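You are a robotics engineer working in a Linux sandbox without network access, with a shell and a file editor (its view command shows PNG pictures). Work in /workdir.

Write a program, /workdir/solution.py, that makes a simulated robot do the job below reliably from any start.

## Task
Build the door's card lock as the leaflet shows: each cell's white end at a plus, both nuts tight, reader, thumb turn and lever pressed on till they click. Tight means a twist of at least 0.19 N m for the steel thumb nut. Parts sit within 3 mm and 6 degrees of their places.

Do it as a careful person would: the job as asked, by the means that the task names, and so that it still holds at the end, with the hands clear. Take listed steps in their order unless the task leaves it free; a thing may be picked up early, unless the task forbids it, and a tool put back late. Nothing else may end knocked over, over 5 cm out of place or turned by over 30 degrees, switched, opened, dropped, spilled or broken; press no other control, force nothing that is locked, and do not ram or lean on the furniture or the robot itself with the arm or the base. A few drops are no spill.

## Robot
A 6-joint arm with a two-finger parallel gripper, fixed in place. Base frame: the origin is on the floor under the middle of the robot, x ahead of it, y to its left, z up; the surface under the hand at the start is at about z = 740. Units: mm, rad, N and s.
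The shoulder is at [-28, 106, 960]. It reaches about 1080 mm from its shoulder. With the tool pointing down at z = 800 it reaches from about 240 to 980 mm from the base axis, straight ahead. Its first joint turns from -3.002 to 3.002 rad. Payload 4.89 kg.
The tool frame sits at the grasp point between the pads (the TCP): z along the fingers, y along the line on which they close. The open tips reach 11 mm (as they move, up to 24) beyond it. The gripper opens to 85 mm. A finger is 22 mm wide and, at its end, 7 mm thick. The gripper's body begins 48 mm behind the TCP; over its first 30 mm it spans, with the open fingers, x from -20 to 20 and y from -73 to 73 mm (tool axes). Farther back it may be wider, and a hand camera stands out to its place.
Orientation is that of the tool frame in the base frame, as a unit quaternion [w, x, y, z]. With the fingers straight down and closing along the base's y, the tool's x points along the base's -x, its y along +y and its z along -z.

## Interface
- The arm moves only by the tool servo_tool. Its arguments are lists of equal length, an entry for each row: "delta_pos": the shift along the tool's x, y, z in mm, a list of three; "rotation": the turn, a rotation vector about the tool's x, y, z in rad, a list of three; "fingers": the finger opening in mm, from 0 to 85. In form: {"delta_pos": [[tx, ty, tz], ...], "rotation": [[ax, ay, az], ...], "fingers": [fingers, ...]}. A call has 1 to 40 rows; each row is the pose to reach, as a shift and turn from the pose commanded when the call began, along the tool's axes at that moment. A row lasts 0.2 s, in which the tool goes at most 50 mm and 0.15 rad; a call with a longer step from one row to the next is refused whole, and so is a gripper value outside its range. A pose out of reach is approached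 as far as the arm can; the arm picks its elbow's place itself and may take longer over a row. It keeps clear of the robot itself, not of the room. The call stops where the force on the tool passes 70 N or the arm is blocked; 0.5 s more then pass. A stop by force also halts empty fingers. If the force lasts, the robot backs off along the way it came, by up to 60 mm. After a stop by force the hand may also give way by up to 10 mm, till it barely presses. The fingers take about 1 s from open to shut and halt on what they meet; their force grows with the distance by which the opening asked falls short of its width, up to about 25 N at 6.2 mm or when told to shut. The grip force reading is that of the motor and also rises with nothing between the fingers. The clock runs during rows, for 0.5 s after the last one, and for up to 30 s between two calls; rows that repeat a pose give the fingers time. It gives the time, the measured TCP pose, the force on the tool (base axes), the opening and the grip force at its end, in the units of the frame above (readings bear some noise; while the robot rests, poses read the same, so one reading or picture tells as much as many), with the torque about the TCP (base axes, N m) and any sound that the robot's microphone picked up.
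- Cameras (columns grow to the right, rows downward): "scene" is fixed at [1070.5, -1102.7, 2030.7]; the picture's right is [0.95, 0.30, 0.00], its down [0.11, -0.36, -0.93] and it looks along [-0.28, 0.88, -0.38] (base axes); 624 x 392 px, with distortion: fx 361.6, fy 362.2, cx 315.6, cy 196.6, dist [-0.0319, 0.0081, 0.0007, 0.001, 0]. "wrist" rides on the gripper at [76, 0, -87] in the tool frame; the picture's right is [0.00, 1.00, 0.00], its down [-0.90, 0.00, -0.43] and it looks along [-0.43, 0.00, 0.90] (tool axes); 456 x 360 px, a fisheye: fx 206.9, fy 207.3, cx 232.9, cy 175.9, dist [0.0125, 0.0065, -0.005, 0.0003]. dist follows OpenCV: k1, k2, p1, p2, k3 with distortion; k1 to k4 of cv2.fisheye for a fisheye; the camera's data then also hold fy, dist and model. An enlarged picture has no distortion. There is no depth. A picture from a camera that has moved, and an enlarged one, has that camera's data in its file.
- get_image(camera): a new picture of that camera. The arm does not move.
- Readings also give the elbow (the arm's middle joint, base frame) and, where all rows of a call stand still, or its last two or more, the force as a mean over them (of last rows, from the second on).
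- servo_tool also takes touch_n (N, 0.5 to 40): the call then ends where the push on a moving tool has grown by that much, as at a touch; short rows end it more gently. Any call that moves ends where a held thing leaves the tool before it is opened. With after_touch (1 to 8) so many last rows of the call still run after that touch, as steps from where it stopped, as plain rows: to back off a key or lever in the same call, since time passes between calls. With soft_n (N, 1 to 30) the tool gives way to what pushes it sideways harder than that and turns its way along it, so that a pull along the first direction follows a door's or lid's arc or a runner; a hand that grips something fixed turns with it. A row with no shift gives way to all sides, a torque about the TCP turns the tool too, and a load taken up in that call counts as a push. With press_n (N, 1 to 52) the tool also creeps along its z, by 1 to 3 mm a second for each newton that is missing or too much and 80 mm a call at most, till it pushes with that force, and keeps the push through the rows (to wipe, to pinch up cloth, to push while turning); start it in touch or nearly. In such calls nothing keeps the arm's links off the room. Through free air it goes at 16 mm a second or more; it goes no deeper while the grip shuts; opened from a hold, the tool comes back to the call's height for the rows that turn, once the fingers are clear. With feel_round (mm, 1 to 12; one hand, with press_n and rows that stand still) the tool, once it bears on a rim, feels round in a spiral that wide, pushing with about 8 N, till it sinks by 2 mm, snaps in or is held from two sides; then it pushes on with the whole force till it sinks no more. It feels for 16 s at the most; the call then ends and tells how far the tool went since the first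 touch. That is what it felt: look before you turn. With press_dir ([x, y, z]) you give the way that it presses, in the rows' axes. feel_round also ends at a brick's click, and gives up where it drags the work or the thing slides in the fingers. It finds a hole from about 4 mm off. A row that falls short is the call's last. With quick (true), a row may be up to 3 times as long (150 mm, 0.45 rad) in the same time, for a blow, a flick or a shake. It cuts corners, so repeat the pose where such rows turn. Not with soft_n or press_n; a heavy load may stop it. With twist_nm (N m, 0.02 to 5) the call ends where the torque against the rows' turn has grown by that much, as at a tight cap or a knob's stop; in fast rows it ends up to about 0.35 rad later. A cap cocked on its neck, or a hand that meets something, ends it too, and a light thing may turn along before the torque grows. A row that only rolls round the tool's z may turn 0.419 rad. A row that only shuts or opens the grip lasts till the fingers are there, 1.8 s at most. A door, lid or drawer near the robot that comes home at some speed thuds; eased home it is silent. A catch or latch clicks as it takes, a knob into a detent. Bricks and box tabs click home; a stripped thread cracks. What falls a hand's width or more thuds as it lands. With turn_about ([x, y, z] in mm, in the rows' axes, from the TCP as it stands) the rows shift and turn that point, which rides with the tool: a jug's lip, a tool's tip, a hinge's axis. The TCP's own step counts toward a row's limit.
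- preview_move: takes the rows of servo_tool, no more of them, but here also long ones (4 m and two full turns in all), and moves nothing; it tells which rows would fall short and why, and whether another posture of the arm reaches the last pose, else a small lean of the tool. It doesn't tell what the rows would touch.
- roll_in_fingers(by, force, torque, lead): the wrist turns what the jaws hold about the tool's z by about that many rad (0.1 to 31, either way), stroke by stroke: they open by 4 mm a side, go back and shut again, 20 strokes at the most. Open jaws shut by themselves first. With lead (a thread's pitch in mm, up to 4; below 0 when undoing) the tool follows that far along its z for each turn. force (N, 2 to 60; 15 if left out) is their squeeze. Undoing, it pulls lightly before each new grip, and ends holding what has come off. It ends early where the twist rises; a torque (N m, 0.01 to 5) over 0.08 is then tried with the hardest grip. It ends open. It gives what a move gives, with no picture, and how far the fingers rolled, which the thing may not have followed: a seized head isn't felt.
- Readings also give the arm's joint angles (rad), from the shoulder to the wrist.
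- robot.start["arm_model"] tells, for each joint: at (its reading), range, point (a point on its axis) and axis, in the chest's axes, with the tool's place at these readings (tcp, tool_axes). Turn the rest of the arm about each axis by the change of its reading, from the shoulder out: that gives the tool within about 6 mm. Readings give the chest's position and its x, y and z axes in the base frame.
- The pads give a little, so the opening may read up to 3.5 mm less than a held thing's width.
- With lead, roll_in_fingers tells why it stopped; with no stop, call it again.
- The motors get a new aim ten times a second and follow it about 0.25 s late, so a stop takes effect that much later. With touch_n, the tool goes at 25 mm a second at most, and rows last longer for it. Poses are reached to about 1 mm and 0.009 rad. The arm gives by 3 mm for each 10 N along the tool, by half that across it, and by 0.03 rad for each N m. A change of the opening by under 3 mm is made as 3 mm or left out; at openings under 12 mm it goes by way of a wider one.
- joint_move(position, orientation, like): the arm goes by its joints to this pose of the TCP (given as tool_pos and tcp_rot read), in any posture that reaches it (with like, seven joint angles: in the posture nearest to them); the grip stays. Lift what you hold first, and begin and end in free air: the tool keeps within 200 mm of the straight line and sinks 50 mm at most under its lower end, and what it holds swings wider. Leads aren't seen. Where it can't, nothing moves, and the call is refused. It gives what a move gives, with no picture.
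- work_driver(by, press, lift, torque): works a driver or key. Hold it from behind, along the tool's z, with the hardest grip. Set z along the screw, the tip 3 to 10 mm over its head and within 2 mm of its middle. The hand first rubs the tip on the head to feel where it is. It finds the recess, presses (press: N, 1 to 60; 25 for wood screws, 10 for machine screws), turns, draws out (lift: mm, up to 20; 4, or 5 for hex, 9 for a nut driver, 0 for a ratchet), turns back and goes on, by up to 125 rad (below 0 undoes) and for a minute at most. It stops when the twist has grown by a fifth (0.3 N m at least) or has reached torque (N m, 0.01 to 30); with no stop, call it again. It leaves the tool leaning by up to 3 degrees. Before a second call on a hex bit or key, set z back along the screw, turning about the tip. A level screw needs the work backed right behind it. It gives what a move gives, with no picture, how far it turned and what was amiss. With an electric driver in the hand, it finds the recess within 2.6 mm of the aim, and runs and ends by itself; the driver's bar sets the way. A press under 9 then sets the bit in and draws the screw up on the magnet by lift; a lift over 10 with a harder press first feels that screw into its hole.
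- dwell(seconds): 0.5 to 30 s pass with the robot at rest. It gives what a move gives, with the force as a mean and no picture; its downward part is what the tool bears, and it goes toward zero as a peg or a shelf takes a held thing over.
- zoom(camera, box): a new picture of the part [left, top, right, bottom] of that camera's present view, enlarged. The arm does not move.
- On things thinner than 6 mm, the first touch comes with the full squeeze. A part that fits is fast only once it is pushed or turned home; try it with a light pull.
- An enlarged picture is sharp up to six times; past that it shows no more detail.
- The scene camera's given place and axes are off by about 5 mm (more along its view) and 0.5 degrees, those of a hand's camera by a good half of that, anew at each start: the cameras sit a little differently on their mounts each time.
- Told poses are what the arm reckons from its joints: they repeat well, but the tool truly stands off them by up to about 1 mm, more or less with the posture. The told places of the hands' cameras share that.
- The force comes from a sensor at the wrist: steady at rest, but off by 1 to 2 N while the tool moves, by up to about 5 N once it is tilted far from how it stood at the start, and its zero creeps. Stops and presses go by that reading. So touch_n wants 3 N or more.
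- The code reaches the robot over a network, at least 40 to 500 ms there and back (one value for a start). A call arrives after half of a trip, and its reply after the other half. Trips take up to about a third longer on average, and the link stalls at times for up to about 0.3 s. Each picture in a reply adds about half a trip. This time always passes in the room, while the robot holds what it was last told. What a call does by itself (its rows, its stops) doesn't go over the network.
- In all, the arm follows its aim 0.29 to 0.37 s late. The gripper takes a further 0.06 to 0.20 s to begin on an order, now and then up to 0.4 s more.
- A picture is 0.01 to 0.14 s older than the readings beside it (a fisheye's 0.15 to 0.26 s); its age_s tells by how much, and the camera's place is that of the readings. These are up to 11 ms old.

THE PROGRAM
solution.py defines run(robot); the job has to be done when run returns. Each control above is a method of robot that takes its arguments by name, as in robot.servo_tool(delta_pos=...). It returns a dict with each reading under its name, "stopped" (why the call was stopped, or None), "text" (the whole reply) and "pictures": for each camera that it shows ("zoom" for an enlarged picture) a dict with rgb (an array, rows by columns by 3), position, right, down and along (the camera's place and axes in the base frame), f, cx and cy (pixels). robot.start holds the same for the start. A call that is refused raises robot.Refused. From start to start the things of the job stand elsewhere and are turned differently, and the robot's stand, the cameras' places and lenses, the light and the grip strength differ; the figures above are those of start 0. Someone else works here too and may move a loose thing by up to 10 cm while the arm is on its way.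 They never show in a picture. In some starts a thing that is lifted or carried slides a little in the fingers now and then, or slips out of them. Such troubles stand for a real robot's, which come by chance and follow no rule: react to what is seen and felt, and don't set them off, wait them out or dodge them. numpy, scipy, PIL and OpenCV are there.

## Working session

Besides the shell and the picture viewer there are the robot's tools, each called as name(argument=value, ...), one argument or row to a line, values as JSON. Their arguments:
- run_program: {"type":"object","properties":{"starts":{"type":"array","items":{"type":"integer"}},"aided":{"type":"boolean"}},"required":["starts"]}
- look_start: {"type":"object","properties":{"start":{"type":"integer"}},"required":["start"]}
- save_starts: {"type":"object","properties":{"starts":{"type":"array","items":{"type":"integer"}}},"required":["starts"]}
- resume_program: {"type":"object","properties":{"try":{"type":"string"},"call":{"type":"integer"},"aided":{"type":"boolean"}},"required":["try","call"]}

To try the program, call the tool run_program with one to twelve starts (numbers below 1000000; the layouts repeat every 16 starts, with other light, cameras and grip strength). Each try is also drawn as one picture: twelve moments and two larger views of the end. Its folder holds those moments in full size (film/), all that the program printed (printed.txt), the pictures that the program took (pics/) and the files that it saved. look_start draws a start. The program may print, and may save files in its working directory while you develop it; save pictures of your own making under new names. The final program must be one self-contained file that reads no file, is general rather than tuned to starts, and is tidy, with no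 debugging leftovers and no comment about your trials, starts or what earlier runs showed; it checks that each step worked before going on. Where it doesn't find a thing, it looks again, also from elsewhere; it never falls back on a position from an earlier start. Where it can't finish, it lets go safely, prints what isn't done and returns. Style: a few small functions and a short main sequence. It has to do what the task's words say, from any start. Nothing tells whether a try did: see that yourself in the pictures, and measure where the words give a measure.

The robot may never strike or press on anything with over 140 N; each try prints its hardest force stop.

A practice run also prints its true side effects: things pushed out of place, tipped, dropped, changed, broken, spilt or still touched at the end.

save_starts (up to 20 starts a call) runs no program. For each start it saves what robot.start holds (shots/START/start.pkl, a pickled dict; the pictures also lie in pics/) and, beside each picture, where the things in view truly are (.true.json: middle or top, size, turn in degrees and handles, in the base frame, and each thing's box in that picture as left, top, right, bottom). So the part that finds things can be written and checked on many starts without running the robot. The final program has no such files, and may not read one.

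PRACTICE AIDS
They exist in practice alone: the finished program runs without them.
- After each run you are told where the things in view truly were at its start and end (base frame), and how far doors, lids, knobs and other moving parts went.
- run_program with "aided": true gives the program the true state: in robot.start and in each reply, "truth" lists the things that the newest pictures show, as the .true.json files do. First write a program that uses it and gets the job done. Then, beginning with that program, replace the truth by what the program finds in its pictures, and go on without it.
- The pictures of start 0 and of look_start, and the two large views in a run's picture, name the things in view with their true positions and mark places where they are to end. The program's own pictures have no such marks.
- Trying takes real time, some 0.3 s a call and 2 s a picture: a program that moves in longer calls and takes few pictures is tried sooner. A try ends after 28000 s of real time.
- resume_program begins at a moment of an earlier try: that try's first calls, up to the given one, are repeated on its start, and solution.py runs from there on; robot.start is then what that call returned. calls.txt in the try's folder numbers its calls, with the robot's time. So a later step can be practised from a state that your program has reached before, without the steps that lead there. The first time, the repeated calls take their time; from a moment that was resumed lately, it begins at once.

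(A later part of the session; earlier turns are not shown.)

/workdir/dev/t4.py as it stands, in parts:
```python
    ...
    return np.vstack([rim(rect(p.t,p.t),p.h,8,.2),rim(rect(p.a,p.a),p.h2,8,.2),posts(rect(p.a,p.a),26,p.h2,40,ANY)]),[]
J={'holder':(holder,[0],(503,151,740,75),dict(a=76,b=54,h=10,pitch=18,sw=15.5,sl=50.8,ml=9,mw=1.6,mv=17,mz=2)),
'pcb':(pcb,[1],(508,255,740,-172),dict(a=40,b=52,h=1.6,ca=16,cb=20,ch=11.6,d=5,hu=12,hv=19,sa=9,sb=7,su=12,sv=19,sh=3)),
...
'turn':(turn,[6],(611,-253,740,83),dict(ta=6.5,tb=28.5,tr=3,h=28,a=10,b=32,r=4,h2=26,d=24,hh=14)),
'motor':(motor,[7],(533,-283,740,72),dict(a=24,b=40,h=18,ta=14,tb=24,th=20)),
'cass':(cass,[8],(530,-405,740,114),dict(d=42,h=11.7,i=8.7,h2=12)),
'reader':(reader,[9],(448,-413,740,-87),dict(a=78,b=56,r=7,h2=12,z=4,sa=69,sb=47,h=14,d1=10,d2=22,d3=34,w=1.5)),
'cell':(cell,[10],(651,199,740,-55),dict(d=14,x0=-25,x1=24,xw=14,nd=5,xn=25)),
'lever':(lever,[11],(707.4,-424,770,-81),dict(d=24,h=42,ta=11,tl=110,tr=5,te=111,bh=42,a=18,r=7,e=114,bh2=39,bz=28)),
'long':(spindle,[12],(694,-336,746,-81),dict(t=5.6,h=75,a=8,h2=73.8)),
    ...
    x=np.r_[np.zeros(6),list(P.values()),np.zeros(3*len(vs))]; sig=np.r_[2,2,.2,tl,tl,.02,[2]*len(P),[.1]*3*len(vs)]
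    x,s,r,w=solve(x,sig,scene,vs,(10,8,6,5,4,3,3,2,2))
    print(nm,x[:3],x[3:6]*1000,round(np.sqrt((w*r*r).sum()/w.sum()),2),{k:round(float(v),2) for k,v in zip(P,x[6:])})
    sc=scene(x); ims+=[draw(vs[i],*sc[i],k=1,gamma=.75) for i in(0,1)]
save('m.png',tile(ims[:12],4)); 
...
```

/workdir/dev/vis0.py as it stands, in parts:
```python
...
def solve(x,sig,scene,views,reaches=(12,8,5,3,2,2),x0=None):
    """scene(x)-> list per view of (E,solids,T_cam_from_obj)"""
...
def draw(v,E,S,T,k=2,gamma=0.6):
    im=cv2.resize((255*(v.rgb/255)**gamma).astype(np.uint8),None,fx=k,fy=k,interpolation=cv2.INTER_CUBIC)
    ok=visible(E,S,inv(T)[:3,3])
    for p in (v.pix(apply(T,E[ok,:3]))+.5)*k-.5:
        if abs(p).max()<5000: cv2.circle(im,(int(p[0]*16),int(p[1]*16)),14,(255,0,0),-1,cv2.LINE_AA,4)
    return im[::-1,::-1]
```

View /workdir/pics/m.png

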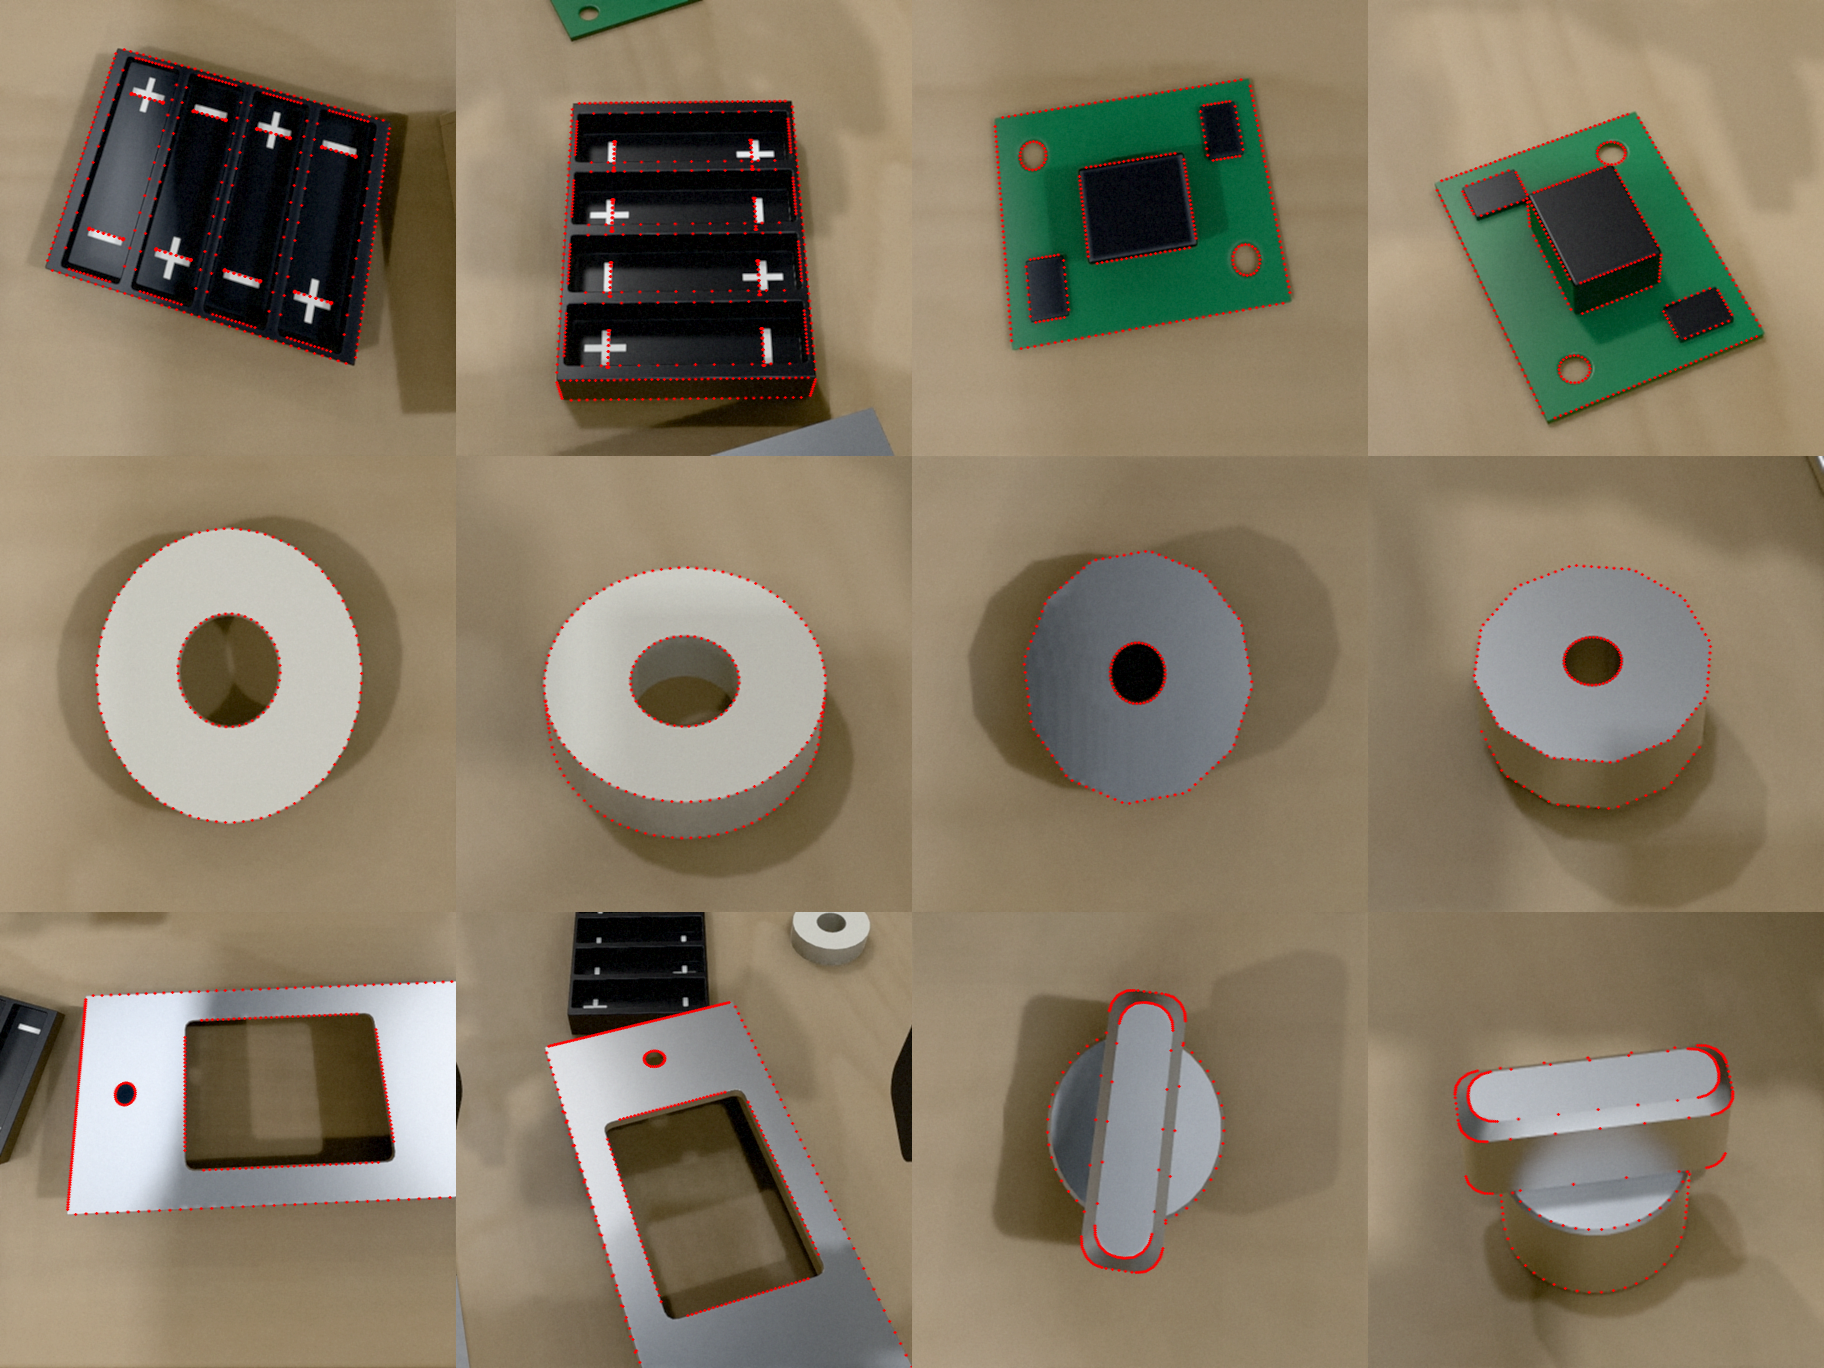

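View /workdir/pics/m2.png

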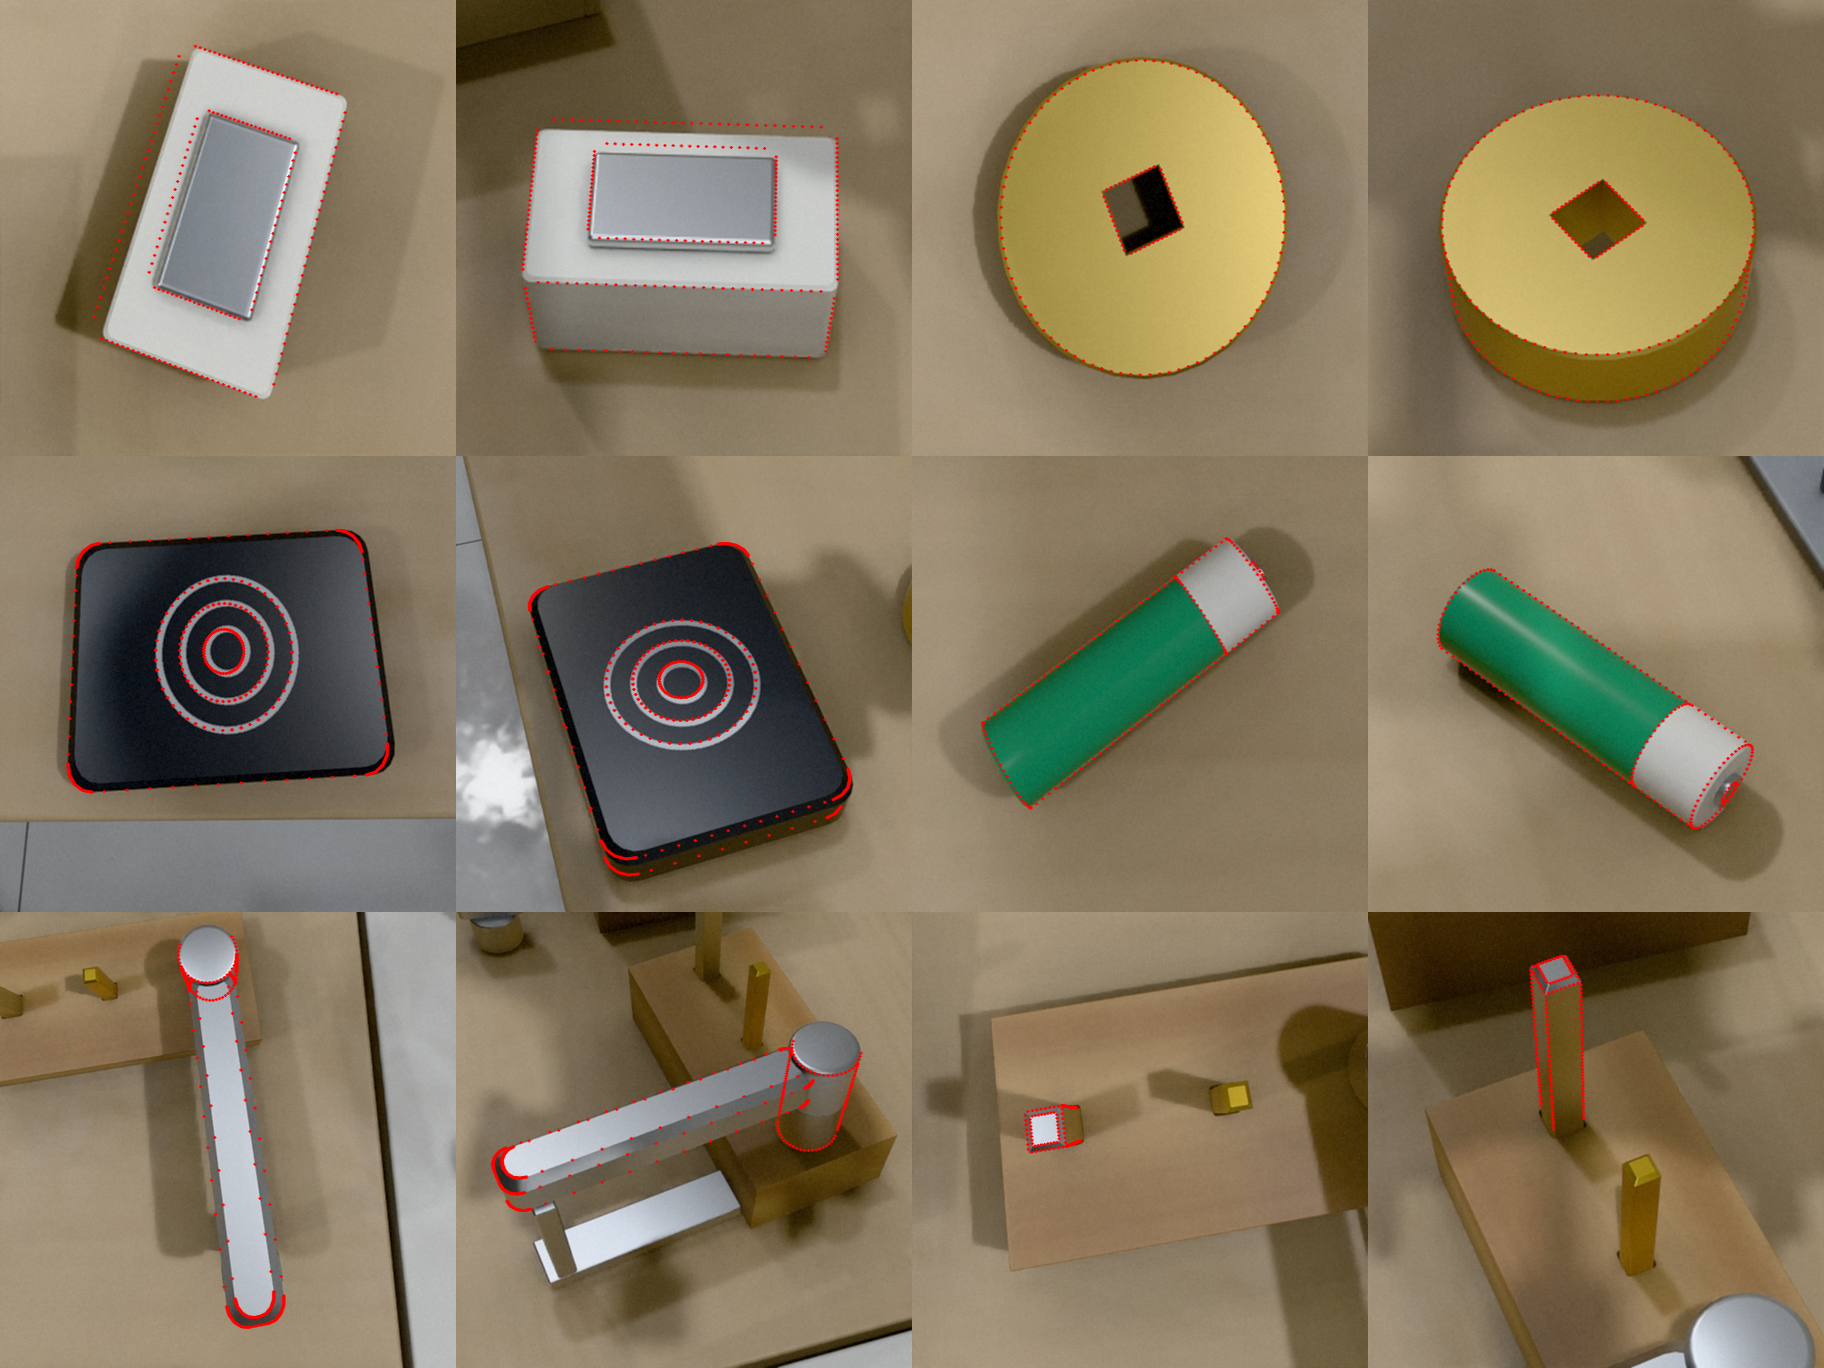

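```bash
cd /workdir; python3 - <<'E'
import re
s=open('dev/t4.py').read()
s=s.replace("    x,s,r,w=solve(x,sig,scene,vs,(10,8,6,5,4,3,3,2,2))","""    s1=sig.copy(); s1[6:6+len(P)]=1e-3
    x,s,r,w=solve(x,s1,scene,vs,(20,14,10,8,6,4))
    x,s,r,w=solve(x,sig,scene,vs,(4,3,3,2,2,2))""")
s=s.replace("mv=17,mz=2","mv=18,mz=3.2").replace("(503,151,740,75)","(502.6,149.9,740,75.25)").replace("(533,-283,740,72)","(532.8,-284.8,740,72)").replace("d1=10,d2=22,d3=34,w=1.5","d1=11.5,d2=23.5,d3=35.5,w=1.5").replace("(448,-413,740,-87)","(447,-414.3,740,-87.4)").replace("r=7,h2=12,z=4,sa=69,sb=47","r=7,h2=12,z=3,sa=67,sb=45")
s=s.replace("x0=-25,x1=24,xw=14,nd=5,xn=25","x0=-24.5,x1=24.5,xw=13.3,nd=5,xn=25.7").replace("dict(d=24,h=42,","dict(d=23.5,h=42,").replace("(707.4,-424,770,-81)","(707.4,-426,770,-81.4)")
s=s.replace("ims+=[draw(vs[i],*sc[i],k=1,gamma=.75) for i in(0,1)]","ims+=[draw(vs[i],*sc[i],k=1,gamma=.75) for i in(3,2)]")
open('dev/t4.py','w').write(s)
E
python3 dev/t4.py holder motor reader cell lever turn
```

```text
holder [-0.01 -0.03  0.38] [-0.02  0.02  0.27] 0.3 {'a': 75.89, 'b': 54.36, 'h': 10.1, 'pitch': 17.99, 'sw': 15.26, 'sl': 51.71, 'ml': 9.15, 'mw': 1.91, 'mv': 18.09, 'mz': 3.31}
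motor [-0.36  0.57  0.8 ] [-0.03 -0.01  0.15] 0.26 {'a': 24.08, 'b': 40.11, 'h': 17.36, 'ta': 14.0, 'tb': 23.83, 'th': 19.48}
reader [ 0.16 -0.12  0.11] [ 0.03 -0.02  0.52] 0.19 {'a': 77.84, 'b': 55.82, 'r': 6.02, 'h2': 12.12, 'z': 3.36, 'sa': 68.84, 'sb': 44.52, 'h': 14.56, 'd1': 9.95, 'd2': 21.99, 'd3': 34.01, 'w': 1.55}
cell [ 0.29 -1.44  0.17] [ 0.   -0.   -7.26] 0.35 {'d': 14.15, 'x0': -24.17, 'x1': 24.05, 'xw': 13.36, 'nd': 5.05, 'xn': 25.7}
lever [-0.04 -0.73 -0.52] [0.05 0.   0.26] 0.24 {'d': 23.78, 'h': 42.66, 'ta': 12.14, 'tl': 108.34, 'tr': 5.47, 'te': 110.97, 'bh': 41.94, 'a': 17.98, 'r': 6.1, 'e': 113.89, 'bh2': 38.79, 'bz': 28.82}
turn [-1.57  0.7   0.62] [-0.01  0.   -3.67] 0.22 {'ta': 7.07, 'tb': 29.11, 'tr': 3.06, 'h': 27.56, 'a': 10.1, 'b': 32.05, 'r': 3.06, 'h2': 25.99, 'd': 24.02, 'hh': 13.98}
```

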